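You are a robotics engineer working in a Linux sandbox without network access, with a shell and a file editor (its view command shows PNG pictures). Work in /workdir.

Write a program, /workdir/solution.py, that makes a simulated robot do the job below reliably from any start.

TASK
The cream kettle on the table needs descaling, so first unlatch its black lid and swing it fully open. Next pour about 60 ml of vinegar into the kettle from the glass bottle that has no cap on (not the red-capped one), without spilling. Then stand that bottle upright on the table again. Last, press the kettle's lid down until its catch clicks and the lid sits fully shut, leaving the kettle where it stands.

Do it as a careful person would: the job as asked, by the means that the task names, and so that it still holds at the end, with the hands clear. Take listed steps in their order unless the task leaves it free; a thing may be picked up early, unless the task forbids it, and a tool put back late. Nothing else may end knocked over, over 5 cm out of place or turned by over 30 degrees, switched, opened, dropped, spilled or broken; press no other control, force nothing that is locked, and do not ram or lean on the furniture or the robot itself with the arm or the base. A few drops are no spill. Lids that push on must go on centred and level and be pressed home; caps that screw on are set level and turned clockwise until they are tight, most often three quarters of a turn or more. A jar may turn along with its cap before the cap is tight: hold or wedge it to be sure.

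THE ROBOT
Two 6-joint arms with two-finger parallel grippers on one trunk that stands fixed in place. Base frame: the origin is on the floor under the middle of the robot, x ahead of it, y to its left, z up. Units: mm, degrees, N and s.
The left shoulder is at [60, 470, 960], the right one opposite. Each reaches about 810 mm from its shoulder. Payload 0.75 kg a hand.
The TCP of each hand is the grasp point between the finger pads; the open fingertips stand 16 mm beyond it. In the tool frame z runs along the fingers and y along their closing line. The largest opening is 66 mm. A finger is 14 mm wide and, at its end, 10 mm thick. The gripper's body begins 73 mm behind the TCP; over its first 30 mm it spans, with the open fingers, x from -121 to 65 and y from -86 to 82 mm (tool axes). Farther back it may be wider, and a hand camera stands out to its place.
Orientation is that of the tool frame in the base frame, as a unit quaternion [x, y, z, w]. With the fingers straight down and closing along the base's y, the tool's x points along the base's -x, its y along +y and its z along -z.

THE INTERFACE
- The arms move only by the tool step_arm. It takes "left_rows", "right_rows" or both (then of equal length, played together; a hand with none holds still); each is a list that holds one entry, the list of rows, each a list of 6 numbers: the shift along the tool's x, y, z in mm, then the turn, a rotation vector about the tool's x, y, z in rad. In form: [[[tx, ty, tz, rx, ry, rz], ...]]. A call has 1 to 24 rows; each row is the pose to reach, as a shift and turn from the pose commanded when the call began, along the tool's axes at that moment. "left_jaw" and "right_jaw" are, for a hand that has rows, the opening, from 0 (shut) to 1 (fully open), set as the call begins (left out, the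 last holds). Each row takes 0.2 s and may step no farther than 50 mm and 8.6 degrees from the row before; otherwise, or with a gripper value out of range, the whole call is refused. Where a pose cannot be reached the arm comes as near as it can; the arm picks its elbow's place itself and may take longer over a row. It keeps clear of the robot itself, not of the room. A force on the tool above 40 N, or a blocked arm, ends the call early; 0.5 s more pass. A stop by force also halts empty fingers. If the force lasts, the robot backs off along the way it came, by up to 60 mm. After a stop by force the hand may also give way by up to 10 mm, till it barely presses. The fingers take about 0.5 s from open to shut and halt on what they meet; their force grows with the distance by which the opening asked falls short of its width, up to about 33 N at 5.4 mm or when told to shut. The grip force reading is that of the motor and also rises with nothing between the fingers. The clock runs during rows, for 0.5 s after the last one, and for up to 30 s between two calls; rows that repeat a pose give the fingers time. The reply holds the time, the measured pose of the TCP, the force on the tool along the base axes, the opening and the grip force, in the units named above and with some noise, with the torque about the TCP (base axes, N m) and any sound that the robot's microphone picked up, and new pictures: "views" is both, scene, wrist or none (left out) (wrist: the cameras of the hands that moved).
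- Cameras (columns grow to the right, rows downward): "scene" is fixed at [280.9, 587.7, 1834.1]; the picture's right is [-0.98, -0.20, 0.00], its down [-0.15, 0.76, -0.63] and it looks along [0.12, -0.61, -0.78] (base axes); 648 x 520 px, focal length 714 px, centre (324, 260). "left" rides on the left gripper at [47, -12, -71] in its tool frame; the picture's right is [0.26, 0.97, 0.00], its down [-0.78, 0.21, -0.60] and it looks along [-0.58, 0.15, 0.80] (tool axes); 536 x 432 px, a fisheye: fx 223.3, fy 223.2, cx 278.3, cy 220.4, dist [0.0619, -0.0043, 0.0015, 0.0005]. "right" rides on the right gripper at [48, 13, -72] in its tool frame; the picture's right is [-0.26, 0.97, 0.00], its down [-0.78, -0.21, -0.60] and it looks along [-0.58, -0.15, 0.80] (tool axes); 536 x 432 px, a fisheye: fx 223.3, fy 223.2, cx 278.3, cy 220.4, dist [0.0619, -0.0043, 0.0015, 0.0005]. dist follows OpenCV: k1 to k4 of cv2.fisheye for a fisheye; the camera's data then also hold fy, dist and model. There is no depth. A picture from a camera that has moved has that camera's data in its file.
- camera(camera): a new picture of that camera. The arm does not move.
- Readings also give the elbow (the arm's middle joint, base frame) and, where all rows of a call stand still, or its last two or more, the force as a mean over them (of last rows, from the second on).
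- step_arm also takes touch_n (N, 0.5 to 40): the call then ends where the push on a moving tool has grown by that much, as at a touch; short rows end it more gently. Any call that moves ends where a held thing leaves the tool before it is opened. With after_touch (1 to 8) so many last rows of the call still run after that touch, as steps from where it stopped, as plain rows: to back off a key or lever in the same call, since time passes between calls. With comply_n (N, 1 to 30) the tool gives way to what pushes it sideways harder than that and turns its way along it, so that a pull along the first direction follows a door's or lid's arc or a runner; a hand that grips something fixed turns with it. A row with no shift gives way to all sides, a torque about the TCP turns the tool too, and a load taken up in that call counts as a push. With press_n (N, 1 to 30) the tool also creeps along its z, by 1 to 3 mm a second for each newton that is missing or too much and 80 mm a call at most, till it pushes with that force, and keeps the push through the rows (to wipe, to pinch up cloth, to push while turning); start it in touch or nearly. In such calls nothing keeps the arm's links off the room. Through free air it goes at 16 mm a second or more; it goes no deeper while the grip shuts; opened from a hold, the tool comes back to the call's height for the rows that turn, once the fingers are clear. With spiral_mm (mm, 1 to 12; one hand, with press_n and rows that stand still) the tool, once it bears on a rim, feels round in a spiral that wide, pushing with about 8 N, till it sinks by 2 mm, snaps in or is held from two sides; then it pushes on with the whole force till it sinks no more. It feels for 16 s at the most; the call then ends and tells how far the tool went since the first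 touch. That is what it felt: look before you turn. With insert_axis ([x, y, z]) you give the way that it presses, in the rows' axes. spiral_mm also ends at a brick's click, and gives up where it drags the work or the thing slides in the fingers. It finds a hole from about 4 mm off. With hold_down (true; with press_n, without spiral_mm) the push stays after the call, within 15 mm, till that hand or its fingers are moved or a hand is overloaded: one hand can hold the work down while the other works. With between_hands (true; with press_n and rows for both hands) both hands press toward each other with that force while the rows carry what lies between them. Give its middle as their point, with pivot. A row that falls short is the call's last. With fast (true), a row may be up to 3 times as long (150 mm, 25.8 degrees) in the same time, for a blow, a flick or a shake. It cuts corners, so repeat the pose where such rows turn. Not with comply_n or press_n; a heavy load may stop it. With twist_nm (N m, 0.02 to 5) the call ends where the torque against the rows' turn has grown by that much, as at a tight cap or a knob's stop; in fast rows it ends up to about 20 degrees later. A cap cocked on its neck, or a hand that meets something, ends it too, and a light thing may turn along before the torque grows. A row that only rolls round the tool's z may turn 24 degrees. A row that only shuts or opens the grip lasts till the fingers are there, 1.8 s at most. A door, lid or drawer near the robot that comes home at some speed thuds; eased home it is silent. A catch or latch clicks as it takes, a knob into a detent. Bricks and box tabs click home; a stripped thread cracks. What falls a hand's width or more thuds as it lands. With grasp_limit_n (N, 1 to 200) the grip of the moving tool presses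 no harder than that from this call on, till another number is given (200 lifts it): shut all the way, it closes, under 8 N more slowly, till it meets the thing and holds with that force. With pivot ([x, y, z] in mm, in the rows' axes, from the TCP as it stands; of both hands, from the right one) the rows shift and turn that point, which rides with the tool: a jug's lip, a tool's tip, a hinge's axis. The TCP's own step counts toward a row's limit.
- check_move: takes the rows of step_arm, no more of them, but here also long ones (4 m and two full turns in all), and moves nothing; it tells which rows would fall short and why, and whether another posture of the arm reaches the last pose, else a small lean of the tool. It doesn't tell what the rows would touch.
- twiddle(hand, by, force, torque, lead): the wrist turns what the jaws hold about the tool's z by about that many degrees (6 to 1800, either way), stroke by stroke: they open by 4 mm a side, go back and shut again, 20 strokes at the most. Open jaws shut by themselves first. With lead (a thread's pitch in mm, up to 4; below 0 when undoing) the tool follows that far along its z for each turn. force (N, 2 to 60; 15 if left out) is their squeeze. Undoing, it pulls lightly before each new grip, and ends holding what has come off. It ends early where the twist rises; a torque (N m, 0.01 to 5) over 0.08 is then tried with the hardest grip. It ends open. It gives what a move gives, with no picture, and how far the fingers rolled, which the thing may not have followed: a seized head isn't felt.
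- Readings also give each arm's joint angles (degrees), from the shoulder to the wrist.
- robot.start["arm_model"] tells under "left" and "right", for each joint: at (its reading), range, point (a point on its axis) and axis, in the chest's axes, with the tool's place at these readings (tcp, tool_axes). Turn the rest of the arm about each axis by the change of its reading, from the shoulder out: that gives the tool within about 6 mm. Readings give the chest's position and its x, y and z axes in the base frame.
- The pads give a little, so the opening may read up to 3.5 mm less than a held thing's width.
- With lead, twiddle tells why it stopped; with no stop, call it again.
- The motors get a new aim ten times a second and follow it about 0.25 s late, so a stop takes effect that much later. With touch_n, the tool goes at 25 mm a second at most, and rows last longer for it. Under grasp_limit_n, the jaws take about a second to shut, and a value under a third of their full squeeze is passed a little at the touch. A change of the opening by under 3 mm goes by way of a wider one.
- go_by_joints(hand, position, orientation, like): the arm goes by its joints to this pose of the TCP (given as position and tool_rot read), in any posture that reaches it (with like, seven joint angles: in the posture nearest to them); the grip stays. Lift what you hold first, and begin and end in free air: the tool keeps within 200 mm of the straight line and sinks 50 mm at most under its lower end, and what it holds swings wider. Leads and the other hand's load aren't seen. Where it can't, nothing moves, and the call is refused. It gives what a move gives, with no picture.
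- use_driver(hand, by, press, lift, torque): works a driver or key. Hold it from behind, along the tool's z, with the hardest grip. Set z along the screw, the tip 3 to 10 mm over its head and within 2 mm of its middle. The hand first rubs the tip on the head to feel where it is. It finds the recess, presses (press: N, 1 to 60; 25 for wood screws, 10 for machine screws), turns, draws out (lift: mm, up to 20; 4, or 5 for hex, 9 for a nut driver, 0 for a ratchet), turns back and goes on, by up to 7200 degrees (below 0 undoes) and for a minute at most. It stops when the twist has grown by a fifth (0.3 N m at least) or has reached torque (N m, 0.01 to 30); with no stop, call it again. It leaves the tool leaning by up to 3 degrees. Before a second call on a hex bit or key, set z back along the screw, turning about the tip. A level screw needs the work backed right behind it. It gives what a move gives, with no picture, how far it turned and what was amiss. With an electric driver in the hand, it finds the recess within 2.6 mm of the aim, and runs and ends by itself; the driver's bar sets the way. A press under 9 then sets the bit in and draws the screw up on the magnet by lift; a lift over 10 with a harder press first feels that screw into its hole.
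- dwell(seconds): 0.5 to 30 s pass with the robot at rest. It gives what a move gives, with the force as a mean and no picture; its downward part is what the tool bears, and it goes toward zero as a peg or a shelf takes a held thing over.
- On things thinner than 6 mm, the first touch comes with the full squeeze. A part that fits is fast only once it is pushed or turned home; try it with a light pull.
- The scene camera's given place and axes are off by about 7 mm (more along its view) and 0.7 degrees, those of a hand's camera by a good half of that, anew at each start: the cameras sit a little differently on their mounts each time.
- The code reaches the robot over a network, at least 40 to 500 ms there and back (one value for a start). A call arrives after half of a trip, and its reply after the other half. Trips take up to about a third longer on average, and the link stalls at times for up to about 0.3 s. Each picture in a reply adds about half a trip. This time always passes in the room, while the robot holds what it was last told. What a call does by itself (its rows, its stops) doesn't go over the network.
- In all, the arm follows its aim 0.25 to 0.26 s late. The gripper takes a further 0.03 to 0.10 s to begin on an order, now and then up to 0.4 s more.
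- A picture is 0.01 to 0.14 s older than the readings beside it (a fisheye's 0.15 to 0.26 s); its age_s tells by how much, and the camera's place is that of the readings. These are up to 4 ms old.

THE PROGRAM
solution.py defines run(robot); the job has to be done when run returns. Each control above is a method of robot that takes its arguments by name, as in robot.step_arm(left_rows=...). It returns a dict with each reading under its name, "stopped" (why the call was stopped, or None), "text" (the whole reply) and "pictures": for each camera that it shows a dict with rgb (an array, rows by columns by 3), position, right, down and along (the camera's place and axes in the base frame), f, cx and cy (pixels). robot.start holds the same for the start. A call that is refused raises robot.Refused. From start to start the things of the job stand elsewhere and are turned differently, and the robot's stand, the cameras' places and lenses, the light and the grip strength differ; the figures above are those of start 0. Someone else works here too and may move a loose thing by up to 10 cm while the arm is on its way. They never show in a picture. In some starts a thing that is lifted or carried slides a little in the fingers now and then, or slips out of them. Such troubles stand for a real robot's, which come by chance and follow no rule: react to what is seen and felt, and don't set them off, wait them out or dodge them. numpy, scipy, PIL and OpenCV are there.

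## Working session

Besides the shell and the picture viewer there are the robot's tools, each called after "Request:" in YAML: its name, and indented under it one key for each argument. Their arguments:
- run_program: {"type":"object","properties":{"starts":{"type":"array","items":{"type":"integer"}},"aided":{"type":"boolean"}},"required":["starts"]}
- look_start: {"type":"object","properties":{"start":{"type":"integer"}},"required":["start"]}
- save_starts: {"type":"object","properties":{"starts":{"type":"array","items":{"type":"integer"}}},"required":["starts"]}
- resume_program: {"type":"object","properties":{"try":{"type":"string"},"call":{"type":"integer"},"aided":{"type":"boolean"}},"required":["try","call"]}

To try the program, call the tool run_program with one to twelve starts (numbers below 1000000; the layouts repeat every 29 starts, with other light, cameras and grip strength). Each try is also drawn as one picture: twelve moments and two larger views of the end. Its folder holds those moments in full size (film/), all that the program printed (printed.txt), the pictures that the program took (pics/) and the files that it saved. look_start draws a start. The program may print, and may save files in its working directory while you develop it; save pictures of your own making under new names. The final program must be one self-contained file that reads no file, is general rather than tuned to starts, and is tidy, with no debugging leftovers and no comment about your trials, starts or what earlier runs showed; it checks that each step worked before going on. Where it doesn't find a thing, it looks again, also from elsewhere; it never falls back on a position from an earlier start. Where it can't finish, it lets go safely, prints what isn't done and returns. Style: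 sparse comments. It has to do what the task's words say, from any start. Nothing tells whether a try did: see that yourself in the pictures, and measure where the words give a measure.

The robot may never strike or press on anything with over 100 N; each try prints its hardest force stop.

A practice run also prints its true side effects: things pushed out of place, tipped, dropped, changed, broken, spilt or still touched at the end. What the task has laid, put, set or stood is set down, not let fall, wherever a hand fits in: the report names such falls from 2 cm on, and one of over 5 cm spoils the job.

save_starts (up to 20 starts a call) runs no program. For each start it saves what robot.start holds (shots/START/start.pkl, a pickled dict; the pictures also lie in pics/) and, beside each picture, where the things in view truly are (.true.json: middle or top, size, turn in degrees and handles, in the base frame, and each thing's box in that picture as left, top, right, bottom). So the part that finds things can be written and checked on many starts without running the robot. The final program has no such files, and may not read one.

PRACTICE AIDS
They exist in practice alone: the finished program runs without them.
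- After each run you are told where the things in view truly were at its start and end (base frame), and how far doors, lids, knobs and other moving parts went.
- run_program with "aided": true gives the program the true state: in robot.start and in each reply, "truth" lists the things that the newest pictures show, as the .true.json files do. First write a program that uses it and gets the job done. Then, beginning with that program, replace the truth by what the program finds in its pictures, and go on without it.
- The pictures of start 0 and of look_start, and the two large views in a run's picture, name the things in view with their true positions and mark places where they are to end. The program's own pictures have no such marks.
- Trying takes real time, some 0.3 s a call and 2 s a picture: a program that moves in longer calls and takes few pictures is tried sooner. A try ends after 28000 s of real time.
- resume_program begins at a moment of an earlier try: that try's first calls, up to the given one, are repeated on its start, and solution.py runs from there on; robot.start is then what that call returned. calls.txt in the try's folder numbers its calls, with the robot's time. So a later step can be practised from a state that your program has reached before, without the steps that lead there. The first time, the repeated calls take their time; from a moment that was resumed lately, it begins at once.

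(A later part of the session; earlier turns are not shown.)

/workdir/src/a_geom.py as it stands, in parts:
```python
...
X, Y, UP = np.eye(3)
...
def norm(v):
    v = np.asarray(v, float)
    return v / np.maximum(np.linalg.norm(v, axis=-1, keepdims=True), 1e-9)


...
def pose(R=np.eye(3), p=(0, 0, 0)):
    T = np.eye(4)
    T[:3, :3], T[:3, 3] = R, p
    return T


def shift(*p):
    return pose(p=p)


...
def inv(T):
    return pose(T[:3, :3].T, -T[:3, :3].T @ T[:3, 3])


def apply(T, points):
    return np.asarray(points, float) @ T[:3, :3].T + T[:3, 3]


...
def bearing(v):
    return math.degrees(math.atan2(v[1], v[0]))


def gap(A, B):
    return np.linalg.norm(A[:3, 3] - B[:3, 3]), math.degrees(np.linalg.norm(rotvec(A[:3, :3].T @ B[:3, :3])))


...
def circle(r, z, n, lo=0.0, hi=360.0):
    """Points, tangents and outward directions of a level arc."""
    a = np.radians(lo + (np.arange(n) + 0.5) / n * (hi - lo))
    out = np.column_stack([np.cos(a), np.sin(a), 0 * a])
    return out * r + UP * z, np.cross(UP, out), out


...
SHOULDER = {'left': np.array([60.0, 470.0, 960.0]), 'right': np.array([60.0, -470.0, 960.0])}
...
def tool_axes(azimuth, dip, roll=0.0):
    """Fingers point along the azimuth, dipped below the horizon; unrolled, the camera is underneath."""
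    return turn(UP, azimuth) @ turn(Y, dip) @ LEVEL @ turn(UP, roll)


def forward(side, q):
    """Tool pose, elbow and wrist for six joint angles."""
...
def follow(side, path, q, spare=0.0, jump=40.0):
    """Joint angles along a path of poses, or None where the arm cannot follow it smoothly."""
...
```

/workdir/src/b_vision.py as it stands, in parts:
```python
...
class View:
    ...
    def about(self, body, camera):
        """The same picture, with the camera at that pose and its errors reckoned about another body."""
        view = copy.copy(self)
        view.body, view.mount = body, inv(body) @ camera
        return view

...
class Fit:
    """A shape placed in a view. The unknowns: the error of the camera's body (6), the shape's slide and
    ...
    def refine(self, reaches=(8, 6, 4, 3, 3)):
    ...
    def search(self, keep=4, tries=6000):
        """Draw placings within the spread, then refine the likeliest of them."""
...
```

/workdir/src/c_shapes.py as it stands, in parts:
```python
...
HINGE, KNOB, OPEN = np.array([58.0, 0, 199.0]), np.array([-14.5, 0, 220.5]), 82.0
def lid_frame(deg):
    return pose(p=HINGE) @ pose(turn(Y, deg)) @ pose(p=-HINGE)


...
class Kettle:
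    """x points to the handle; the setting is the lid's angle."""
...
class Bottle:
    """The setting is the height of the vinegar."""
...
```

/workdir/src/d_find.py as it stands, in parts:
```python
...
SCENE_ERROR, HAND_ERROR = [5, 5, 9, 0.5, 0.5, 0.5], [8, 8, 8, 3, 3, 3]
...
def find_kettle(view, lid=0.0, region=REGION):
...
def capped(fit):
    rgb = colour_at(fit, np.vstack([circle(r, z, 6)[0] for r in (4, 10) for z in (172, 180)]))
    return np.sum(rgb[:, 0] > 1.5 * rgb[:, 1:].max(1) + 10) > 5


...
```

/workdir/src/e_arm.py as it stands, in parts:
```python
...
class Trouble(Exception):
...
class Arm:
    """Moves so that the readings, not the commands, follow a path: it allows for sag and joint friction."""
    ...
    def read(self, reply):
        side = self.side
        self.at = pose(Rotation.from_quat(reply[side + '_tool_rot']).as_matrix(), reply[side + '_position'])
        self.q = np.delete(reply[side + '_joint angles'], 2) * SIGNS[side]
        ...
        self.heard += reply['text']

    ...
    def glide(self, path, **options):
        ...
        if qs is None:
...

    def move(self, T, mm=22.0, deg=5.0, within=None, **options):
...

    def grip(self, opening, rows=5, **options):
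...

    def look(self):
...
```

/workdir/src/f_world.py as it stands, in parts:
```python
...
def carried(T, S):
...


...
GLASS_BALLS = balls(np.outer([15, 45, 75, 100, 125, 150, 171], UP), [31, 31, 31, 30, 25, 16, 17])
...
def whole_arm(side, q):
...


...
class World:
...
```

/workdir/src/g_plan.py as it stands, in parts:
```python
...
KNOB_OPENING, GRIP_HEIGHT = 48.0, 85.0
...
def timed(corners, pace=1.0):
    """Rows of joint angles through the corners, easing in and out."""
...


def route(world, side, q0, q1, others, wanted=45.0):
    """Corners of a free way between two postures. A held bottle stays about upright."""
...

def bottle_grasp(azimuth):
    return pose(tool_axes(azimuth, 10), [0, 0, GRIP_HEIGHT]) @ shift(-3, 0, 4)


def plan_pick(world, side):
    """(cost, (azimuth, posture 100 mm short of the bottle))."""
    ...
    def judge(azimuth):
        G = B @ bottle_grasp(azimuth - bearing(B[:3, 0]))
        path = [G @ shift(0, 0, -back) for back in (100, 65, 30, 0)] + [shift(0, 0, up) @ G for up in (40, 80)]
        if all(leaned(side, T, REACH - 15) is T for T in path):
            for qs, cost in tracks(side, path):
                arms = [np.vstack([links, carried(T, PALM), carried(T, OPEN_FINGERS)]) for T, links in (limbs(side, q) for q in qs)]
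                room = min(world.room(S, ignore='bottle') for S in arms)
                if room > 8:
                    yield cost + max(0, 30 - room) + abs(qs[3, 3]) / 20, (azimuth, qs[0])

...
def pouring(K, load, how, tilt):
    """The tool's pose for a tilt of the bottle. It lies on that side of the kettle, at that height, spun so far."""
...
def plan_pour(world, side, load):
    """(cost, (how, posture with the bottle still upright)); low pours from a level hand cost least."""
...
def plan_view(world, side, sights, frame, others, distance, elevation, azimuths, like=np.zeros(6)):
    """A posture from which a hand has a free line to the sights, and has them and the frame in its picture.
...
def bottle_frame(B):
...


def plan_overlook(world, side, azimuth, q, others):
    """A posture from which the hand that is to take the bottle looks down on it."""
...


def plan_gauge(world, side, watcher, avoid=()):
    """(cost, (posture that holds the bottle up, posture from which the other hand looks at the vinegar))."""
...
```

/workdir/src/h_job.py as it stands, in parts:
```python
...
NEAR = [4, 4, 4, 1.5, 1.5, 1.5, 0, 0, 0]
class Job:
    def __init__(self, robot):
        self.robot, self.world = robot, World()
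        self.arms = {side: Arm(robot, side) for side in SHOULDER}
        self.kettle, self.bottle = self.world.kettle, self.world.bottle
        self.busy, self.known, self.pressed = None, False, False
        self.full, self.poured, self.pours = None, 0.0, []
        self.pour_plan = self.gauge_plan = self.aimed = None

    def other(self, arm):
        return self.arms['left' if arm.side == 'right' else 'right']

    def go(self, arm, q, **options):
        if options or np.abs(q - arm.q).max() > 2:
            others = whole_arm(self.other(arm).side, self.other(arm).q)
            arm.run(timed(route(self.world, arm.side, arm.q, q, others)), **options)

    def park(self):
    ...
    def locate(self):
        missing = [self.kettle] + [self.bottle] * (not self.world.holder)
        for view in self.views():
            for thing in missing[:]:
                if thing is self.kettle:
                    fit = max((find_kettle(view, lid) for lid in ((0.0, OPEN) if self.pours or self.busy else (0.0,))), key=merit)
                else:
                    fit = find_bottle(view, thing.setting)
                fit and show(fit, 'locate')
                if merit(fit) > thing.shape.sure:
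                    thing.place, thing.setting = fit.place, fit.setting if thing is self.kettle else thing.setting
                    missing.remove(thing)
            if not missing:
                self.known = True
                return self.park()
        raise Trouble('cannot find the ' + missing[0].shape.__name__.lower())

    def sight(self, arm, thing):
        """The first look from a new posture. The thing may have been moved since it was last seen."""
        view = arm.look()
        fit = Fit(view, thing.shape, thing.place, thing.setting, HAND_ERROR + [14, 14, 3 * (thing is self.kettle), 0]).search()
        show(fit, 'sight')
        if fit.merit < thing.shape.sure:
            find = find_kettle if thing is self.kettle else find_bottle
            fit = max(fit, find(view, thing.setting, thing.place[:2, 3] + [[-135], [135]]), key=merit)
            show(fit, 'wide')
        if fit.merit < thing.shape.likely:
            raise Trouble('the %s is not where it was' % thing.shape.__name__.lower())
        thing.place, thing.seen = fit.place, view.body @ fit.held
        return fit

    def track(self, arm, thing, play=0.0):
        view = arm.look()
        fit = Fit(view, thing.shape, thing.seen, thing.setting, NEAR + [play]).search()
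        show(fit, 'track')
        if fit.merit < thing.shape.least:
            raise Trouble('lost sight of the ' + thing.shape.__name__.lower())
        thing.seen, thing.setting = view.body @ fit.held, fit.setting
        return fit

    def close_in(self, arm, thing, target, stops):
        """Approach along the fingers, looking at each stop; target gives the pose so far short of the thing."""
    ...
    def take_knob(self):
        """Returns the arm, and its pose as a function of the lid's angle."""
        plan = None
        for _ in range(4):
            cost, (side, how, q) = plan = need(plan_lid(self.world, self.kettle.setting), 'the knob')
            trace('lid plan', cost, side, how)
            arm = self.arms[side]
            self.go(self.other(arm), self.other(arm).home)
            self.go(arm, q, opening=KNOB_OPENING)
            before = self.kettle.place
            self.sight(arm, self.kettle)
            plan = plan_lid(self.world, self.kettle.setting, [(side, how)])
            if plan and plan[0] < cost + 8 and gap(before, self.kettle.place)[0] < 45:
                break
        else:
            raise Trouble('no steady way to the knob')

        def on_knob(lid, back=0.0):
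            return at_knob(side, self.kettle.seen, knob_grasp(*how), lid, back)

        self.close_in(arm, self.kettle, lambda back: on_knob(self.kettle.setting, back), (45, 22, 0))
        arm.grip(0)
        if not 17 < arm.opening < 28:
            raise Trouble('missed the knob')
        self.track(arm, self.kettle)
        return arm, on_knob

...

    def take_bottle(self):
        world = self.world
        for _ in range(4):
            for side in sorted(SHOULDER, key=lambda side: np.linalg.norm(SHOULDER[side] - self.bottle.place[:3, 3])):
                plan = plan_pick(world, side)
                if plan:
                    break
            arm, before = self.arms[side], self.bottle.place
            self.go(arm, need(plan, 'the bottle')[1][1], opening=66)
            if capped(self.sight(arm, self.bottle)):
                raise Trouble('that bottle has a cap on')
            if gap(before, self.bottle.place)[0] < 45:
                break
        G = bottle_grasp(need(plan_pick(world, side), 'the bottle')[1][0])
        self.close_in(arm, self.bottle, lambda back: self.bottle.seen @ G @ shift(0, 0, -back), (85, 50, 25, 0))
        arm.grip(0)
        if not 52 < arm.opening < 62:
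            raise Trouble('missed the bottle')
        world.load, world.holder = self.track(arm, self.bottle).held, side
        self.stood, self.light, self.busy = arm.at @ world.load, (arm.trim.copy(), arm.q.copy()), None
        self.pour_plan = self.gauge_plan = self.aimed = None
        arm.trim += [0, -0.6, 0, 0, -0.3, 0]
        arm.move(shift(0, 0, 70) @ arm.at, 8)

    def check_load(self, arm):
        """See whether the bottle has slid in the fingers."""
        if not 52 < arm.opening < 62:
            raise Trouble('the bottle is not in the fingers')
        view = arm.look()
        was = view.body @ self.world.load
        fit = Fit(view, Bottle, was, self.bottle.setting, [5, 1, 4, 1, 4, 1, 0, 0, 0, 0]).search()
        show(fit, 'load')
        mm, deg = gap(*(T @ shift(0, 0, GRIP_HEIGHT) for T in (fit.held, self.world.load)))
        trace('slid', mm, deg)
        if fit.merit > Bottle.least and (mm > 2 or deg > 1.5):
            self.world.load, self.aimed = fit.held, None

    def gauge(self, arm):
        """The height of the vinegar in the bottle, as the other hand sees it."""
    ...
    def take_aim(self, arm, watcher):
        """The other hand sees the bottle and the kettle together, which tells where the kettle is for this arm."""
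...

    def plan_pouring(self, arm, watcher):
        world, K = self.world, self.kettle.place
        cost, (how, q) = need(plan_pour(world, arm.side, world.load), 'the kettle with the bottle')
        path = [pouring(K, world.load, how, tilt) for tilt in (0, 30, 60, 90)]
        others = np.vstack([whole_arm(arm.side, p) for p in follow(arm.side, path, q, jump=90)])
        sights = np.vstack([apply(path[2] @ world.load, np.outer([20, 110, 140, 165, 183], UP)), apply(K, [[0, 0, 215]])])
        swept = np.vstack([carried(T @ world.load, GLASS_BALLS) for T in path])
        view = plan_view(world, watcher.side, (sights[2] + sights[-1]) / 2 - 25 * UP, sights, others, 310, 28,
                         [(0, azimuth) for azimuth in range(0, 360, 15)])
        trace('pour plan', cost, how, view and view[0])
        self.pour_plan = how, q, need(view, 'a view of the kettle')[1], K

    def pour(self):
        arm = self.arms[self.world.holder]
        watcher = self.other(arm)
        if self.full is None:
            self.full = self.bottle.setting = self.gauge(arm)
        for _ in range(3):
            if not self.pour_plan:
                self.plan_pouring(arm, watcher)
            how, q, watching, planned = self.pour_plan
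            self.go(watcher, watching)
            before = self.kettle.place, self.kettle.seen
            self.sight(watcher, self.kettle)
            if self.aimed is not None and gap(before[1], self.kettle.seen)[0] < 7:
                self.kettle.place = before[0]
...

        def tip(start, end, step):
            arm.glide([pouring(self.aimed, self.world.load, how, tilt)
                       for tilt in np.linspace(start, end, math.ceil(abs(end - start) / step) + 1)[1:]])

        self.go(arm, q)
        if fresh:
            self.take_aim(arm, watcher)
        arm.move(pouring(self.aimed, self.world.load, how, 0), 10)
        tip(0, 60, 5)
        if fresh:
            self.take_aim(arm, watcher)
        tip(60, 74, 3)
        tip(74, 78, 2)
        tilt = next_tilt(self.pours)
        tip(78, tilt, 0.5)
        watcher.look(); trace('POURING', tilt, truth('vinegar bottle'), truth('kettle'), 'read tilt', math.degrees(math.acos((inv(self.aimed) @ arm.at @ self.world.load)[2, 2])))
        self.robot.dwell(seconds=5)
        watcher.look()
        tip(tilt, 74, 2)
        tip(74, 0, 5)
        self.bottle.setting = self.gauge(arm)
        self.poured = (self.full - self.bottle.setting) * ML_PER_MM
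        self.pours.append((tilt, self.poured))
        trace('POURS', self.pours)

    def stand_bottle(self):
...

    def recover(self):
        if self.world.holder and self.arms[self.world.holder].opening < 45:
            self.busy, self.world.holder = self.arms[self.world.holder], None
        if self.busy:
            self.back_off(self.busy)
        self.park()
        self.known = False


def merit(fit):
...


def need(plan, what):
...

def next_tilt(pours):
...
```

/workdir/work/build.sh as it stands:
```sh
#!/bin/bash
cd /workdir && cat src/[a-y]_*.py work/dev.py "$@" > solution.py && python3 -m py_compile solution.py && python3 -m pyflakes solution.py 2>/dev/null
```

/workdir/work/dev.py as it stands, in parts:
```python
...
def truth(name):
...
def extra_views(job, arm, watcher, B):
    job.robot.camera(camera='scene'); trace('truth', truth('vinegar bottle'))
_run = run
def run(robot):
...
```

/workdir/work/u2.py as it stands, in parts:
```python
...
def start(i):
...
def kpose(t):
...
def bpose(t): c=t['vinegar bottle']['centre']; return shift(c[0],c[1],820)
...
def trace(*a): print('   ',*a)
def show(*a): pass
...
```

```bash
cd /workdir; python3 - <<'E'
p='src/g_plan.py'; s=open(p).read()
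s=s.replace('''def bottle_grasp(azimuth):
    return pose(tool_axes(azimuth, 10), [0, 0, GRIP_HEIGHT]) @ shift(-3, 0, 4)
''','''def at_bottle(B, azimuth, back=0.0):
    return B @ pose(tool_axes(azimuth - bearing(B[:3, 0]), 10), [0, 0, GRIP_HEIGHT]) @ shift(-3, 0, 4 - back)
''')
s=s.replace('''        G = B @ bottle_grasp(azimuth - bearing(B[:3, 0]))
        path = [G @ shift(0, 0, -back) for back in (100, 65, 30, 0)] + [shift(0, 0, up) @ G for up in (40, 80)]
''','''        path = [shift(0, 0, up) @ at_bottle(B, azimuth, back) for up, back in ((0, 100), (0, 65), (0, 30), (0, 0), (40, 0), (80, 0))]
''')
open(p,'w').write(s)

p='src/h_job.py'; s=open(p).read()
s=s.replace('''        self.robot, self.world = robot, World()
        self.arms = {side: Arm(robot, side) for side in SHOULDER}
''','''        self.robot, self.arms = robot, {side: Arm(robot, side) for side in SHOULDER}
        self.world = World({side: arm.lens for side, arm in self.arms.items()})
''')
s=s.replace('''    def go(self, arm, q, **options):
        if options or np.abs(q - arm.q).max() > 2:
            others = whole_arm(self.other(arm).side, self.other(arm).q)
            arm.run(timed(route(self.world, arm.side, arm.q, q, others)), **options)
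''','''    def others(self, arm):
        return whole_arm(self.other(arm).side, self.other(arm).q)

    def go(self, arm, q, **options):
        if options or np.abs(q - arm.q).max() > 2:
            arm.run(timed(route(self.world, arm.side, arm.q, q, self.others(arm))), **options)
''')
s=s.replace('''                    fit = max((find_kettle(view, lid) for lid in ((0.0, OPEN) if self.pours or self.busy else (0.0,))), key=merit)
                else:''','''                    fit = find_kettle(view, thing.setting)
                    if merit(fit) < Kettle.sure:
                        fit = find_kettle(view, OPEN - thing.setting)
                else:''')
a=s.index('    def sight('); b=s.index('    def track(')
s=s[:a]+'''    def sight(self, arm, thing):
        """The first look from a new posture. The thing may have been moved since it was last seen."""
        view, is_kettle = arm.look(), thing is self.kettle
        fit = Fit(view, thing.shape, thing.place, thing.setting, HAND_ERROR + [14, 14, 3 * is_kettle, 0]).search()
        show(fit, 'sight')
        if fit.merit < thing.shape.sure:
            find = find_kettle if is_kettle else find_bottle
            fit = max(fit, find(view, thing.setting, thing.place[:2, 3] + [[-135], [135]]), key=merit)
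            show(fit, 'wide')
        if is_kettle:
            fit = max(fit, Fit(view, Kettle, fit.place, OPEN - thing.setting, fit.spread, fit.x * (np.arange(10) < 6)).refine(), key=merit)
        if fit.merit < thing.shape.likely:
            raise Trouble('the %s is not where it was' % thing.shape.__name__.lower())
        thing.place, thing.seen = fit.place, view.body @ fit.held
        if abs(fit.setting - thing.setting) > 40:
            thing.setting = OPEN - thing.setting
            raise Trouble('the lid is not as it was left')
        return fit

'''+s[b:]
s=s.replace('''    def track(self, arm, thing, play=0.0):
        view = arm.look()
        fit = Fit(view, thing.shape, thing.seen, thing.setting, NEAR + [play]).search()
''','''    def track(self, arm, thing, play=0.0):
        view = arm.look()
        fit = Fit(view, thing.shape, thing.seen, thing.setting, NEAR + [play]).search()
''')
a=s.index('    def take_bottle('); b=s.index('        arm.grip(0)\n        if not 52')
s=s[:a]+'''    def take_bottle(self):
        world = self.world
        for _ in range(4):
            sides = sorted(SHOULDER, key=lambda side: np.linalg.norm(SHOULDER[side] - self.bottle.place[:3, 3]) - 150 * (side == 'right'))
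            side = next((side for side in sides if plan_pick(world, side)), sides[0])
            arm, before = self.arms[side], self.bottle.place
            azimuth, q = need(plan_pick(world, side), 'the bottle')[1]
            self.go(arm, need(plan_overlook(world, side, azimuth, q, self.others(arm)), 'a view of the bottle')[1], opening=66)
            if capped(self.sight(arm, self.bottle)):
                raise Trouble('that bottle has a cap on')
            if gap(before, self.bottle.place)[0] < 45:
                break
        azimuth, q = need(plan_pick(world, side), 'the bottle')[1]
        self.go(arm, q)
        self.track(arm, self.bottle)
        self.close_in(arm, self.bottle, lambda back: at_bottle(self.bottle.seen, azimuth, back), (60, 30, 0))
'''+s[b:]
s=s.replace('''        if fit.merit > Bottle.least and (mm > 2 or deg > 1.5):
            self.world.load, self.aimed = fit.held, None''','''        if fit.merit > Bottle.least and (mm > 3 or deg > 2.5):
            self.world.load = fit.held''')
a=s.index('    def plan_pouring('); b=s.index('    def pour(')
s=s[:a]+'''    def plan_pouring(self, arm, watcher):
        world, K = self.world, self.kettle.place
        cost, (how, q) = need(plan_pour(world, arm.side, world.load), 'the kettle with the bottle')
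        path = [pouring(K, world.load, how, tilt) for tilt in (0, 30, 60, 90)]
        others = np.vstack([whole_arm(arm.side, p) for p in follow(arm.side, path, q, jump=90)]
                           + [carried(T @ world.load, GLASS_BALLS) for T in path])
        sights = np.vstack([apply(path[2] @ world.load, np.outer([20, 110, 140, 165, 183], UP)), apply(K, [[0, 0, 215]])])
        frame = np.vstack([bottle_frame(path[0] @ world.load)[6::2], bottle_frame(path[2] @ world.load)[6:],
                           apply(K, circle(60, 190, 6)[0]), apply(K @ lid_frame(OPEN), [KNOB, [-40, 0, 197]])])
        view = plan_view(world, watcher.side, sights, frame, others[:-4 * len(GLASS_BALLS)], 310, 28,
                         [(0, azimuth) for azimuth in range(0, 360, 15)])
        trace('pour plan', cost, how, view and view[0])
        self.pour_plan = how, q, need(view, 'a view of the kettle')[1], K

'''+s[b:]
s=s.replace('''        others = np.vstack([whole_arm(arm.side, p) for p in follow(arm.side, path, q, jump=90)]
                           + [carried(T @ world.load, GLASS_BALLS) for T in path])
''','''        others = np.vstack([whole_arm(arm.side, p) for p in follow(arm.side, path, q, jump=90)])
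''').replace("others[:-4 * len(GLASS_BALLS)]","others")
a=s.index("        def tip(start"); b=s.index("        self.bottle.setting = self.gauge(arm)\n        self.poured")
s=s[:a]+'''        def tip(start, end, step):
            arm.glide([pouring(self.aimed, self.world.load, how, tilt)
                       for tilt in np.linspace(start, end, math.ceil(abs(end - start) / step) + 1)[1:]])
            self.way_back.append(arm.q)

        self.go(arm, q)
        if fresh:
            self.take_aim(arm, watcher)
        arm.move(pouring(self.aimed, self.world.load, how, 0), 10)
        self.way_back = [arm.q]
        tip(0, 30, 5)
        tip(30, 60, 5)
        if fresh:
            self.take_aim(arm, watcher)
        tip(60, 74, 3)
        tip(74, 78, 2)
        tilt = next_tilt(self.pours)
        tip(78, tilt, 0.5)
        watcher.look(); trace('POURING', tilt, truth('vinegar bottle'), truth('kettle'), 'read tilt', math.degrees(math.acos((inv(self.aimed) @ arm.at @ self.world.load)[2, 2])))
        self.robot.dwell(seconds=5)
        watcher.look()
        tip(tilt, 74, 2)
        tip(74, 0, 5)
        self.way_back = []
'''+s[b:]
s=s.replace("        self.pour_plan = self.gauge_plan = self.aimed = None\n\n    def other","        self.pour_plan = self.gauge_plan = self.aimed = None\n        self.way_back = []\n\n    def other")
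s=s.replace('''    def recover(self):
''','''    def recover(self):
        if self.way_back:
            arm, way, self.way_back = self.arms[self.world.holder], self.way_back[::-1], []
            arm.run(timed([arm.q] + way, 0.6))
            self.pour_plan = self.aimed = None
''')
open(p,'w').write(s)
p='work/dev.py'; s=open(p).read()
s=s.replace('''    job.robot.camera(camera='scene'); trace('truth', truth('vinegar bottle'))
''','''    az = bearing(arm.at[:3, 2])
    for el, off in ((22, 15), (48, 45)):
        v = plan_view(job.world, watcher.side, apply(B, circle(12, 62, 4)[0]), bottle_frame(B), job.others(watcher), 205, el, [(0, az + off), (3, az + off + 15)], watcher.q)
        if v:
            job.go(watcher, v[1]); view = watcher.look()
            fit = max((Fit(view.about(B @ shift(0, 0, 90), view.body @ view.mount), Bottle, B, level, [12, 12, 12, 3, 3, 0, 0, 0, 0, 4]).search()
                   for level in (job.bottle.setting, job.bottle.setting - 8, job.bottle.setting - 16)), key=merit)
            show(fit, 'extra')
''')
open(p,'w').write(s)
E
cat > work/t_plan2.py <<'E'
from u2 import *
home=np.array([0,-19.2,90.9,0,108.9,0.])
class R:
    def __init__(s,st): s.start=st
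for i in (range(29) if len(sys.argv)<2 else map(int,sys.argv[1:])):
    s,t=start(i); J=Job(R(s)); W=J.world; W.kettle.place=kpose(t); W.bottle.place=bpose(t); t0=time.time()
    W.kettle.setting=82; c=plan_pick(W,'right'); az,q=c[1]
    o=plan_overlook(W,'right',az,q,whole_arm('left',home)); 
    r0=[len(timed(route(W,'right',a,b,whole_arm('left',home)))) for a,b in ((home,o[1]),(o[1],q))]
    print(i,'pick',round(c[0]),q.round(),'over',round(o[0]),o[1].round(),r0)
    load=inv(at_bottle(np.eye(4),az)); W.holder,W.load='right',load
    g=plan_gauge(W,'right','left'); t1=time.time()
    try: J.plan_pouring(J.arms['right'],J.arms['left'])
    except Trouble as e: print(i,e); continue
    t2=time.time()
    how,q,w,_=J.pour_plan; gr,gl=g[1]
    out=[]
    for side,a,b,o in (('left',home,gl,gr),('left',gl,w,gr),('right',gr,q,w),('left',w,home,gr)):
        try: out.append(len(timed(route(W,side,a,b,whole_arm('left' if side=='right' else 'right',o)))))
        except Trouble: out.append(None)
    print('   ',round(g[0]),(forward('right',gr)[0]@load)[:3,3].round(),gl.round(),w.round(),out,'t',round(t1-t0),round(t2-t1),round(time.time()-t2),flush=True)
E
cd work; (timeout 560 python3 t_plan2.py $(seq 0 14) > o1.txt 2>&1 &) ; timeout 560 python3 t_plan2.py $(seq 15 28) > o2.txt 2>&1; sleep 15; cat o1.txt o2.txt | sed 's/  */ /g'
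```

```text
0 pick 1 [ 30. 17. 136. 0. -54. -0.] over 0 [27. 1. 96. 2. 49. -3.] [11, 17]
 pour plan 32.59823763464687 (270, -90, 340) 3.640307133617324
 4 [ 400. -150. 930.] [-54. 35. 37. -16. 66. 22.] [-41. -26. 88. -4. 57. 4.] [19, 20, 23, 14] t 3 3 1
1 pick 1 [ 41. 9. 154. 0. -63. -0.] over 0 [ 39. -14. 113. 2. 46. -4.] [14, 20]
 pour plan 31.897560380825393 (270, -105, 320) 4.73010320491143
 4 [ 400. -150. 930.] [-54. 33. 41. -17. 64. 23.] [ 22. -18. 102. -63. 113. -85.] [19, 24, 22, 15] t 2 3 2
2 pick 5 [ 28. 8. 156. -56. -71. 13.] over 2 [ 42. -19. 117. 25. 56. -48.] [15, 21]
 pour plan 9.60605744609806 (220, 105, 250) 8.28673389953006
 4 [ 400. -150. 930.] [-54. 33. 41. -16. 64. 23.] [-38. -29. 96. -16. 71. 21.] [19, 20, 18, 14] t 3 5 1
3 pick 1 [ 19. 5. 163. 0. -68. -0.] over 0 [ 15. -23. 120. 3. 48. -6.] [11, 22]
 pour plan 8.85104566658678 (90, -105, 240) 8.748594436513764
 4 [ 400. -150. 930.] [-54. 33. 41. -17. 64. 23.] [-99. -20. 92. 53. 96. -72.] [18, 18, 26, 31] t 3 2 1
4 pick 3 [ 19. 4. 166. -34. -72. 6.] over 1 [ 28. -26. 122. 17. 52. -31.] [11, 20]
 pour plan 9.385526050264758 (140, -105, 250) 1.312603287891081
 8 [ 400. -150. 980.] [-52. 25. 49. -21. 58. 26.] [-52. -30. 100. -9. 49. 10.] [18, 18, 27, 18] t 4 5 1
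5 pick 1 [ 51. 7. 158. -0. -66. 0.] over 0 [ 47. -19. 116. 3. 48. -5.] [16, 22]
 pour plan 36.75196765413098 (80, 105, 340) 1.02148981301032
 4 [ 400. -150. 930.] [-54. 33. 41. -16. 64. 23.] [-46. -21. 81. 1. 76. -1.] [19, 18, 24, 16] t 3 5 1
6 pick 5 [ 26. 8. 157. -57. -71. 13.] over 2 [ 41. -21. 118. 25. 57. -48.] [14, 21]
 pour plan 31.891328188816928 (260, -120, 310) 3.527969487642071
 5 [ 400. -150. 980.] [-53. 27. 46. -21. 58. 25.] [ 12. -16. 101. -63. 103. -88.] [18, 21, 23, 15] t 3 4 1
7 pick 1 [ 27. 9. 155. -0. -64. 0.] over 0 [ 25. -16. 115. 2. 46. -3.] [12, 18]
 pour plan 34.5489567701133 (270, -120, 310) 3.637390918941892
 9 [ 400. -150. 980.] [-52. 25. 50. -21. 58. 27.] [ 1. -8. 92. -63. 93. -95.] [17, 20, 24, 16] t 4 5 1
8 pick 1 [ 37. 12. 149. 0. -60. -0.] over 0 [ 34. -9. 108. 2. 47. -4.] [12, 19]
 pour plan 32.50557463920191 (270, -90, 340) 4.207933433855137
 8 [ 400. -150. 980.] [-53. 26. 48. -21. 58. 26.] [-88. -43. 120. 54. 53. 124.] [18, 22, 25, 28] t 4 6 1
9 pick 1 [ 36. 10. 153. -0. -63. 0.] over 0 [ 34. -13. 112. 2. 46. -4.] [12, 20]
 pour plan 9.414701804712665 (140, -105, 250) 1.754167236023395
 4 [ 400. -150. 930.] [-54. 34. 38. -16. 66. 22.] [-95. -25. 94. 47. 84. -58.] [19, 19, 25, 30] t 3 4 1
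10 pick 5 [-16. 6. 160. -61. -73. 12.] over 3 [ -1. -25. 121. 27. 59. -51.] [10, 21]
 pour plan 10.846243129208222 (180, -90, 260) 3.5283052630355085
 6 [ 400. -150. 1030.] [ -44. 20. 68. -63. 50. -110.] [ -5. 23. 58. -64. 117. -87.] [18, 14, 24, 15] t 2 2 1
11 pick 1 [ 29. 19. 132. 0. -51. 0.] over 0 [27. 4. 92. 1. 49. -2.] [11, 17]
 pour plan 29.03438174417248 (180, 105, 260) 2.933681953643516
 4 [ 400. -150. 930.] [-54. 32. 42. -17. 64. 23.] [ -7. 34. 41. -70. 88. -106.] [19, 21, 23, 18] t 4 4 1
12 pick 1 [ 37. 9. 155. 0. -64. -0.] over 0 [ 34. -15. 114. 2. 47. -3.] [12, 20]
 pour plan 31.844596762333975 (260, -120, 310) 3.55355969476379
 5 [ 400. -150. 980.] [-52. 26. 47. -21. 58. 26.] [ 11. -15. 100. -63. 102. -90.] [18, 21, 22, 15] t 4 4 1
13 pick 1 [ 33. 7. 160. -0. -66. -0.] over 0 [ 31. -22. 118. 2. 48. -3.] [11, 21]
 pour plan 31.879332253713446 (250, -120, 310) 3.5463365037517978
 5 [ 400. -150. 980.] [-53. 27. 46. -20. 59. 25.] [ 10. -13. 98. -63. 101. -89.] [18, 21, 23, 15] t 4 5 1
14 pick 3 [ 16. 4. 165. -33. -71. 6.] over 1 [ 25. -26. 123. 17. 52. -30.] [11, 20]
 pour plan 9.318316203760201 (110, -105, 240) 8.254977790519456
 4 [ 400. -150. 930.] [-54. 31. 43. -16. 64. 22.] [-88. -32. 100. 43. 81. -52.] [19, 21, 28, 28] t 3 5 1
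15 pick 1 [ 33. 20. 132. -0. -51. -0.] over 0 [31. 4. 91. 1. 49. -3.] [11, 17]
 pour plan 30.856276621043712 (260, -105, 320) 4.023303185717686
 4 [ 400. -150. 930.] [-54. 35. 38. -16. 65. 22.] [ 4. -24. 111. -70. 81. -96.] [20, 22, 24, 16] t 4 4 1
16 pick 1 [ 33. 4. 165. 0. -70. -0.] over 0 [ 30. -26. 123. 2. 49. -4.] [11, 22]
 pour plan 32.13674433832938 (250, -120, 310) 4.4665394068095505
 5 [ 400. -150. 930.] [-54. 34. 39. -16. 65. 22.] [ 2. -23. 89. -64. 103. 69.] [19, 19, 24, 12] t 2 4 1
17 pick 1 [ 30. 13. 145. 0. -58. -0.] over 0 [ 28. -8. 106. 1. 47. -2.] [11, 18]
 pour plan 9.791676616203798 (140, -105, 250) 3.068263448363554
 4 [ 400. -150. 930.] [-54. 33. 41. -16. 65. 22.] [ -2. -14. 87. -57. 84. 67.] [19, 17, 26, 12] t 3 4 1
18 pick 8 [ -32. 6. 162. -101. -82. 12.] over 3 [ -6. -24. 121. -145. -84. 87.] [30, 13]
 pour plan 8.433355025654649 (250, 105, 240) 2.8850554341933354
 5 [ 400. -150. 1030.] [ -44. 19. 69. -63. 50. -110.] [-30. 11. 56. -44. 83. 54.] [18, 26, 37, 11] t 4 3 3
19 pick 1 [ 31. 8. 156. -0. -65. 0.] over 0 [ 28. -17. 115. 3. 48. -5.] [11, 20]
 pour plan 9.439359229152076 (110, -105, 240) 6.87319744350199
 4 [ 400. -150. 930.] [-54. 32. 42. -16. 64. 22.] [-51. -31. 98. 6. 60. -7.] [19, 20, 29, 17] t 3 5 1
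20 pick 1 [ 33. 7. 160. 0. -67. -0.] over 0 [ 30. -22. 118. 2. 49. -4.] [11, 21]
 pour plan 17.17822797522756 (180, 120, 240) 1.1139585210334204
 4 [ 400. -150. 930.] [-54. 33. 40. -16. 65. 22.] [-41. -23. 92. -3. 66. 4.] [18, 19, 25, 14] t 3 3 1
21 pick 1 [ 42. 6. 161. -0. -67. -0.] over 0 [ 39. -21. 119. 3. 47. -4.] [14, 26]
 pour plan 9.468550934657744 (140, -105, 250) 1.755454713095592
 4 [ 400. -150. 930.] [-54. 32. 41. -16. 64. 22.] [-82. -42. 107. 22. 59. -23.] [18, 24, 31, 26] t 3 4 1
22 pick 8 [ 76. 6. 161. 97. -81. -13.] over 3 [ 80. -31. 144. 127. -83. 114.] [30, 21]
 pour plan 32.30895807991202 (270, -105, 320) 4.205816486652462
 5 [ 400. -150. 980.] [-53. 27. 47. -21. 58. 25.] [-40. -26. 90. -21. 58. 22.] [18, 18, 30, 14] t 4 4 1
23 pick 1 [ 46. 6. 162. 0. -68. -0.] over 0 [ 45. -24. 120. 1. 49. -2.] [15, 23]
 pour plan 32.10619924940476 (90, 105, 320) 1.2352525181636798
 5 [ 400. -150. 980.] [-52. 26. 48. -21. 58. 26.] [-36. -16. 77. -6. 74. 8.] [18, 14, 22, 13] t 3 5 1
24 pick 1 [ 39. 7. 160. -0. -66. 0.] over 0 [ 36. -22. 118. 2. 49. -3.] [13, 21]
 pour plan 24.232326838605612 (180, -105, 250) 3.4924058115676115
 4 [ 400. -150. 930.] [-53. 34. 39. -17. 65. 23.] [ 8. 7. 63. -67. 119. 82.] [19, 20, 27, 14] t 3 3 2
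25 pick 1 [ 45. 15. 142. -0. -56. 0.] over 0 [ 42. -5. 103. 2. 47. -4.] [15, 17]
 pour plan 8.632393100854085 (250, 105, 240) 2.59753599788461
 8 [ 400. -150. 980.] [-53. 28. 44. -20. 60. 24.] [-48. -18. 88. -9. 66. 12.] [18, 16, 19, 16] t 3 4 1
26 pick 1 [ 31. 8. 156. -0. -64. 0.] over 0 [ 28. -17. 115. 3. 47. -4.] [11, 19]
 pour plan 31.752359644665617 (310, 90, 340) 2.299229356643815
 5 [ 400. -150. 930.] [-53. 33. 40. -17. 65. 23.] [-19. 13. 40. -36. 96. 42.] [19, 12, 19, 14] t 4 5 1
27 pick 1 [ 30. 11. 150. 0. -61. -0.] over 0 [ 27. -10. 109. 3. 46. -5.] [12, 19]
 pour plan 10.21319381827324 (270, 90, 260) 2.870266845681071
 4 [ 400. -150. 930.] [-54. 33. 40. -16. 65. 22.] [ -4. 33. 45. -73. 104. -99.] [19, 20, 22, 17] t 4 2 1
28 pick 9 [ 22. 44. 82. -82. -62. 55.] over 3 [21. 27. 76. 55. 61. 96.] [16, 25]
 pour plan 9.342416455148307 (140, -105, 250) 1.4214239489970604
 5 [ 400. -150. 930.] [-54. 35. 37. -16. 66. 22.] [-49. -30. 100. -12. 50. 13.] [19, 21, 25, 17] t 3 4 1
```

```bash
cd /workdir; work/build.sh
```

```text
(no output)
```

Request:
run_program:
  starts: [9,0]
  aided: true

```text
start 9: the program ran to its end; ended at 764 s after 286 calls; force stops 0; side effects: none; picture: runs/011_start9/film.png
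truly, at the start (base frame, mm): kettle lid middle [370.0, 109.0, 1019.0], turned to -0.0 degrees (shut 0.0, open 82.0); vinegar bottle middle [455.0, -178.0, 911.0], turned -55.0 degrees; kettle middle [375.0, 137.0, 918.0], turned 81.0 degrees; work table top [680.0, 100.0, 820.0], turned -90.0 degrees; lid middle [400.0, -400.0, 828.0], turned -90.0 degrees
truly, at the end (base frame, mm): kettle lid middle [370.0, 112.0, 1019.0], turned to -0.0 degrees (shut 0.0, open 82.0); vinegar bottle middle [455.0, -177.0, 911.0], turned -55.0 degrees; kettle middle [375.0, 139.0, 918.0], turned 82.0 degrees; work table top [680.0, 100.0, 820.0], turned -90.0 degrees; lid middle [400.0, -400.0, 828.0], turned -90.0 degrees
truly, parts that move: kettle lid turns from 0 (shut) to 82 (open) degrees: -0 at the start, -0 to 82 on the way, -0 at the end; kettle switch turns from 0 (shut) to 14 (open) degrees: -0 at the start, -0 to -0 on the way, 0 at the end; right table drawer slides from 0 (shut) to 320 (open) mm: 0 at the start, 0 to 0 on the way, 0 at the end
 share 0.57 support 43 x [ 0.4 -0.9  1.  -0.8 -1.8 -0.8  0.   0.  -0.   0.3] setting 34.4 lid 34.5 [376.0, 141.0, 919.0] 81.0 2 [455.0, -177.0, 911.0] 0
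#271 734s run left 3 at [ 378.9  123.6 1090.2] err [ 0.8  0.8 -1.6] [ 0.14  0.34 -0.27  0.07  0.47 -0.09] trim [ 0.7  0.5  0.1  0.3 -0.1  0.1] F [-14.7   6.1  -6.8] open 22.5
#272 735s run left 3 at [ 377.3  117.1 1084.9] err [ 0.   0.7 -2.3] [ 0.08 -0.05  0.49 -0.04 -0.26  0.21] trim [ 0.6  0.5 -0.1  0.3 -0.   0. ] F [-15.1   6.9  -8.7] open 22.5
#273 735s FIT track Kettle merit 0.52 share 0.61 support 35 x [ 0.8 -0.8 -1.   0.1 -0.6 -0.6  0.   0.  -0.   0.8] setting 23.5 lid 23.6 [377.0, 143.0, 920.0] 81.0 2 [455.0, -177.0, 911.0] 0
#274 739s run left 3 at [ 376.9  111.1 1078.5] err [-0.   0.3 -2.2] [-0.11  0.06  0.23  0.35 -0.11 -0.21] trim [ 0.7  0.5 -0.2  0.1  0.   0.1] F [-16.6   9.7  -9.6] open 22.5
#275 740s run left 3 at [ 376.1  105.8 1073.6] err [-0.1  0.4 -1.3] [ 0.05  0.1   0.07 -0.06  0.11  0.11] trim [ 0.7  0.4 -0.3  0.2 -0.   0.1] F [-14.    8.8  -8.8] open 22.5
#276 740s FIT track Kettle merit 0.53 share 0.61 support 37 x [-0.7  0.8 -2.6  0.9  0.5 -0.5 -0.  -0.  -0.   0.9] setting 12.7 lid 13.2 [378.0, 143.0, 920.0] 80.0 3 [455.0, -177.0, 911.0] 0
#277 744s run left 3 at [ 374.7   99.1 1065.3] err [-0.2 -0.1 -0.9] [-0.05  0.12 -0.02  0.07  0.09 -0.09] trim [ 0.7  0.4 -0.2  0.1 -0.   0.1] F [-17.4  13.6 -10.9] open 22.5
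#278 745s run left 3 at [ 374.8   94.7 1058.2] err [ 0.5 -0.5 -1.2] [ 0.    0.17 -0.05 -0.   -0.08 -0.21] trim [ 0.7  0.3 -0.2  0.1 -0.   0.2] F [-16.5  15.5 -13.5] open 22.5
#279 747s press 1 [ 374.7   94.3 1058.1] [-5.2  1.   3.7]
#280 748s HEARD ['heard: click']
#280 748s press 2 [ 373.2   91.8 1054.4] [  4.5 -14.   13.9]
#281 749s press 3 [ 371.6   90.7 1053.4] [-7.3 -1.5  5.2]
#284 754s run left 3 at [ 383.4  104.  1094. ] err [4.1 4.3 2.1] [ 0.48 -0.19 -0.1   0.53  0.07  0.4 ] trim [ 0.4  0.4 -0.2 -0.1 -0.   0. ] F [-16.5  16.9 -13.7] open 47.4
#285 755s run left 3 at [ 384.6  107.2 1130. ] err [1.8 0.9 1.1] [ 0.06  0.61 -1.34  0.42  0.74 -0.1 ] trim [ 0.4  0.1  0.5 -0.4 -0.4  0.1] F [-16.8  16.9 -15.5] open 47.4
#286 755s FIT after Kettle merit 0.64 share 0.65 support 65 x [-7.5  7.4 -3.1 -1.3  0.1  0.1 -0.  -0.  -0.  -1.1] setting -1.1 lid -0.0 [375.0, 139.0, 918.0] 82.0 0 [455.0, -177.0, 911.0] 0
#287 763s run left 17 at [ 302.5  470.1 1154.4] err [ 1.7 -0.1 -3.8] [ 0.26  0.23  0.57 -0.36 -0.57 -0.2 ] trim [ 0.3 -0.1  0.2 -0.2 -0.1  0.2] F [11.5 -1.9  9.7] open 47.4

start 0: the program ran to its end; ended at 551 s after 206 calls; force stops 0; side effects: none; picture: runs/011_start0/film.png
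truly, at the start (base frame, mm): kettle lid middle [502.0, 96.0, 1019.0], turned to -0.0 degrees (shut 0.0, open 82.0); vinegar bottle middle [555.0, -186.0, 911.0], turned -105.0 degrees; kettle middle [505.0, 68.0, 918.0], turned -82.0 degrees; work table top [830.0, 150.0, 820.0], turned -90.0 degrees; lid middle [550.0, -350.0, 828.0], turned -90.0 degrees
truly, at the end (base frame, mm): kettle lid middle [500.0, 94.0, 1019.0], turned to -0.0 degrees (shut 0.0, open 82.0); vinegar bottle middle [556.0, -186.0, 911.0], turned -104.0 degrees; kettle middle [499.0, 66.0, 918.0], turned -90.0 degrees; work table top [830.0, 150.0, 820.0], turned -90.0 degrees; lid middle [550.0, -350.0, 828.0], turned -90.0 degrees
truly, parts that move: kettle lid turns from 0 (shut) to 82 (open) degrees: -0 at the start, -0 to 82 on the way, -0 at the end; kettle switch turns from 0 (shut) to 14 (open) degrees: -0 at the start, -0 to -0 on the way, 0 at the end; right table drawer slides from 0 (shut) to 320 (open) mm: 0 at the start, 0 to 0 on the way, 0 at the end
8.0 0 [556.0, -186.0, 911.0] 0
#188 510s run right 3 at [ 492.7   83.8 1071.9] err [ 1.3 -2.2 -2.2] [-0.23 -0.17  0.6  -0.31 -0.18  0.99] trim [ 0.3 -0.3 -0.9  0.2  0.2 -0.9] F [ -9.2 -24.1   0.1] open 22.6
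#189 512s run right 3 at [ 492.7   89.4 1067. ] err [ 1.5 -1.5 -1.7] [-0.09  0.15 -0.25  0.94  0.42 -0.8 ] trim [ 0.4 -0.4 -0.8 -0.2 -0.  -0.5] F [-12.  -28.2  -0.5] open 22.6
#190 512s FIT track Kettle merit 0.25 share 0.53 support 19 x [ 0.4  1.4 -0.6 -0.1 -0.2 -0.3 -0.   0.  -0.   0.5] setting 24.2 lid 24.7 [501.0, 65.0, 918.0] -89.0 0 [556.0, -186.0, 911.0] 0
#191 516s run right 3 at [ 492.5   94.9 1062.5] err [ 1.5 -2.1 -0.3] [-0.07  0.05 -0.15  0.27  0.57 -0.12] trim [ 0.4 -0.4 -0.7 -0.4 -0.3 -0.5] F [-12.  -29.6  -0.8] open 22.6
#192 517s run right 3 at [ 492.2   98.9 1056.2] err [ 1.3 -1.9 -0.2] [-0.14 -0.11  0.11  0.22  0.19  0.03] trim [ 0.5 -0.4 -0.8 -0.5 -0.4 -0.5] F [-13.1 -31.7  -2.4] open 22.6
#193 517s FIT track Kettle merit 0.29 share 0.46 support 24 x [-0.8  1.9 -0.4  0.1 -0.5 -0.6 -0.   0.  -0.   0.1] setting 12.6 lid 14.1 [501.0, 65.0, 918.0] -88.0 0 [556.0, -186.0, 911.0] 0
#194 521s run right 3 at [ 491.7  105.2 1052.4] err [ 1.  -0.7  1.7] [-0.12 -0.2   0.2  -0.26 -0.24  0.3 ] trim [ 0.5 -0.3 -0.9 -0.4 -0.3 -0.6] F [-13.8 -33.5  -1.4] open 22.6
#195 523s run right 3 at [ 491.2  107.9 1044.6] err [ 0.5 -0.6  0.9] [-0.03  0.05 -0.27  0.14  0.23 -0.5 ] trim [ 0.6 -0.3 -0.8 -0.4 -0.4 -0.4] F [-14.5 -36.   -2. ] open 22.6
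#196 524s press 1 [ 491.3  108.  1044.8] [ -2.3 -11.   -0.2]
#197 525s press 2 [ 492.4  106.9 1041.6] [ 7.7 13.1  4.8]
#198 527s press 3 [ 492.5  107.1 1041.7] [ 6.3 11.6  5.4]
#199 528s HEARD ['heard: click']
#199 528s press 4 [ 492.   107.6 1038.8] [10.2 19.6  6.8]
#200 529s press 5 [ 492.1  107.7 1038.7] [10.1 21.5  6.7]
#203 534s run right 3 at [ 448.9  105.  1069.6] err [-5.7  4.   8.1] [ 0.62 -0.36 -0.3  -0.65 -0.07 -0.18] trim [ 0.3 -0.1 -0.6 -0.1 -0.4 -0.3] F [14.2 29.9  2.8] open 47.8
#204 536s run right 3 at [ 414.7   94.7 1084. ] err [-3.4  2.2  3.5] [ 0.33 -0.28  0.18 -0.63 -0.31 -0.08] trim [ 0.1  0.  -0.7  0.2 -0.2 -0.2] F [10.5 25.6  1.7] open 47.8
#205 536s FIT after Kettle merit 0.42 share 0.54 support 54 x [ 1.6  3.4 -0.3 -0.1  0.6  1.3 -0.   0.  -0.  -0.8] setting -0.8 lid -0.0 [499.0, 66.0, 918.0] -90.0 0 [556.0, -186.0, 911.0] 0
#207 550s run right 23 at [ 301.8 -467.5 1161.6] err [1.1 2.2 3.7] [ 0.43 -0.15 -0.62  0.12 -0.15  0.01] trim [-0.1  0.1 -0.4  0.2 -0.1 -0.3] F [11.7  1.3  8.9] open 47.8
```

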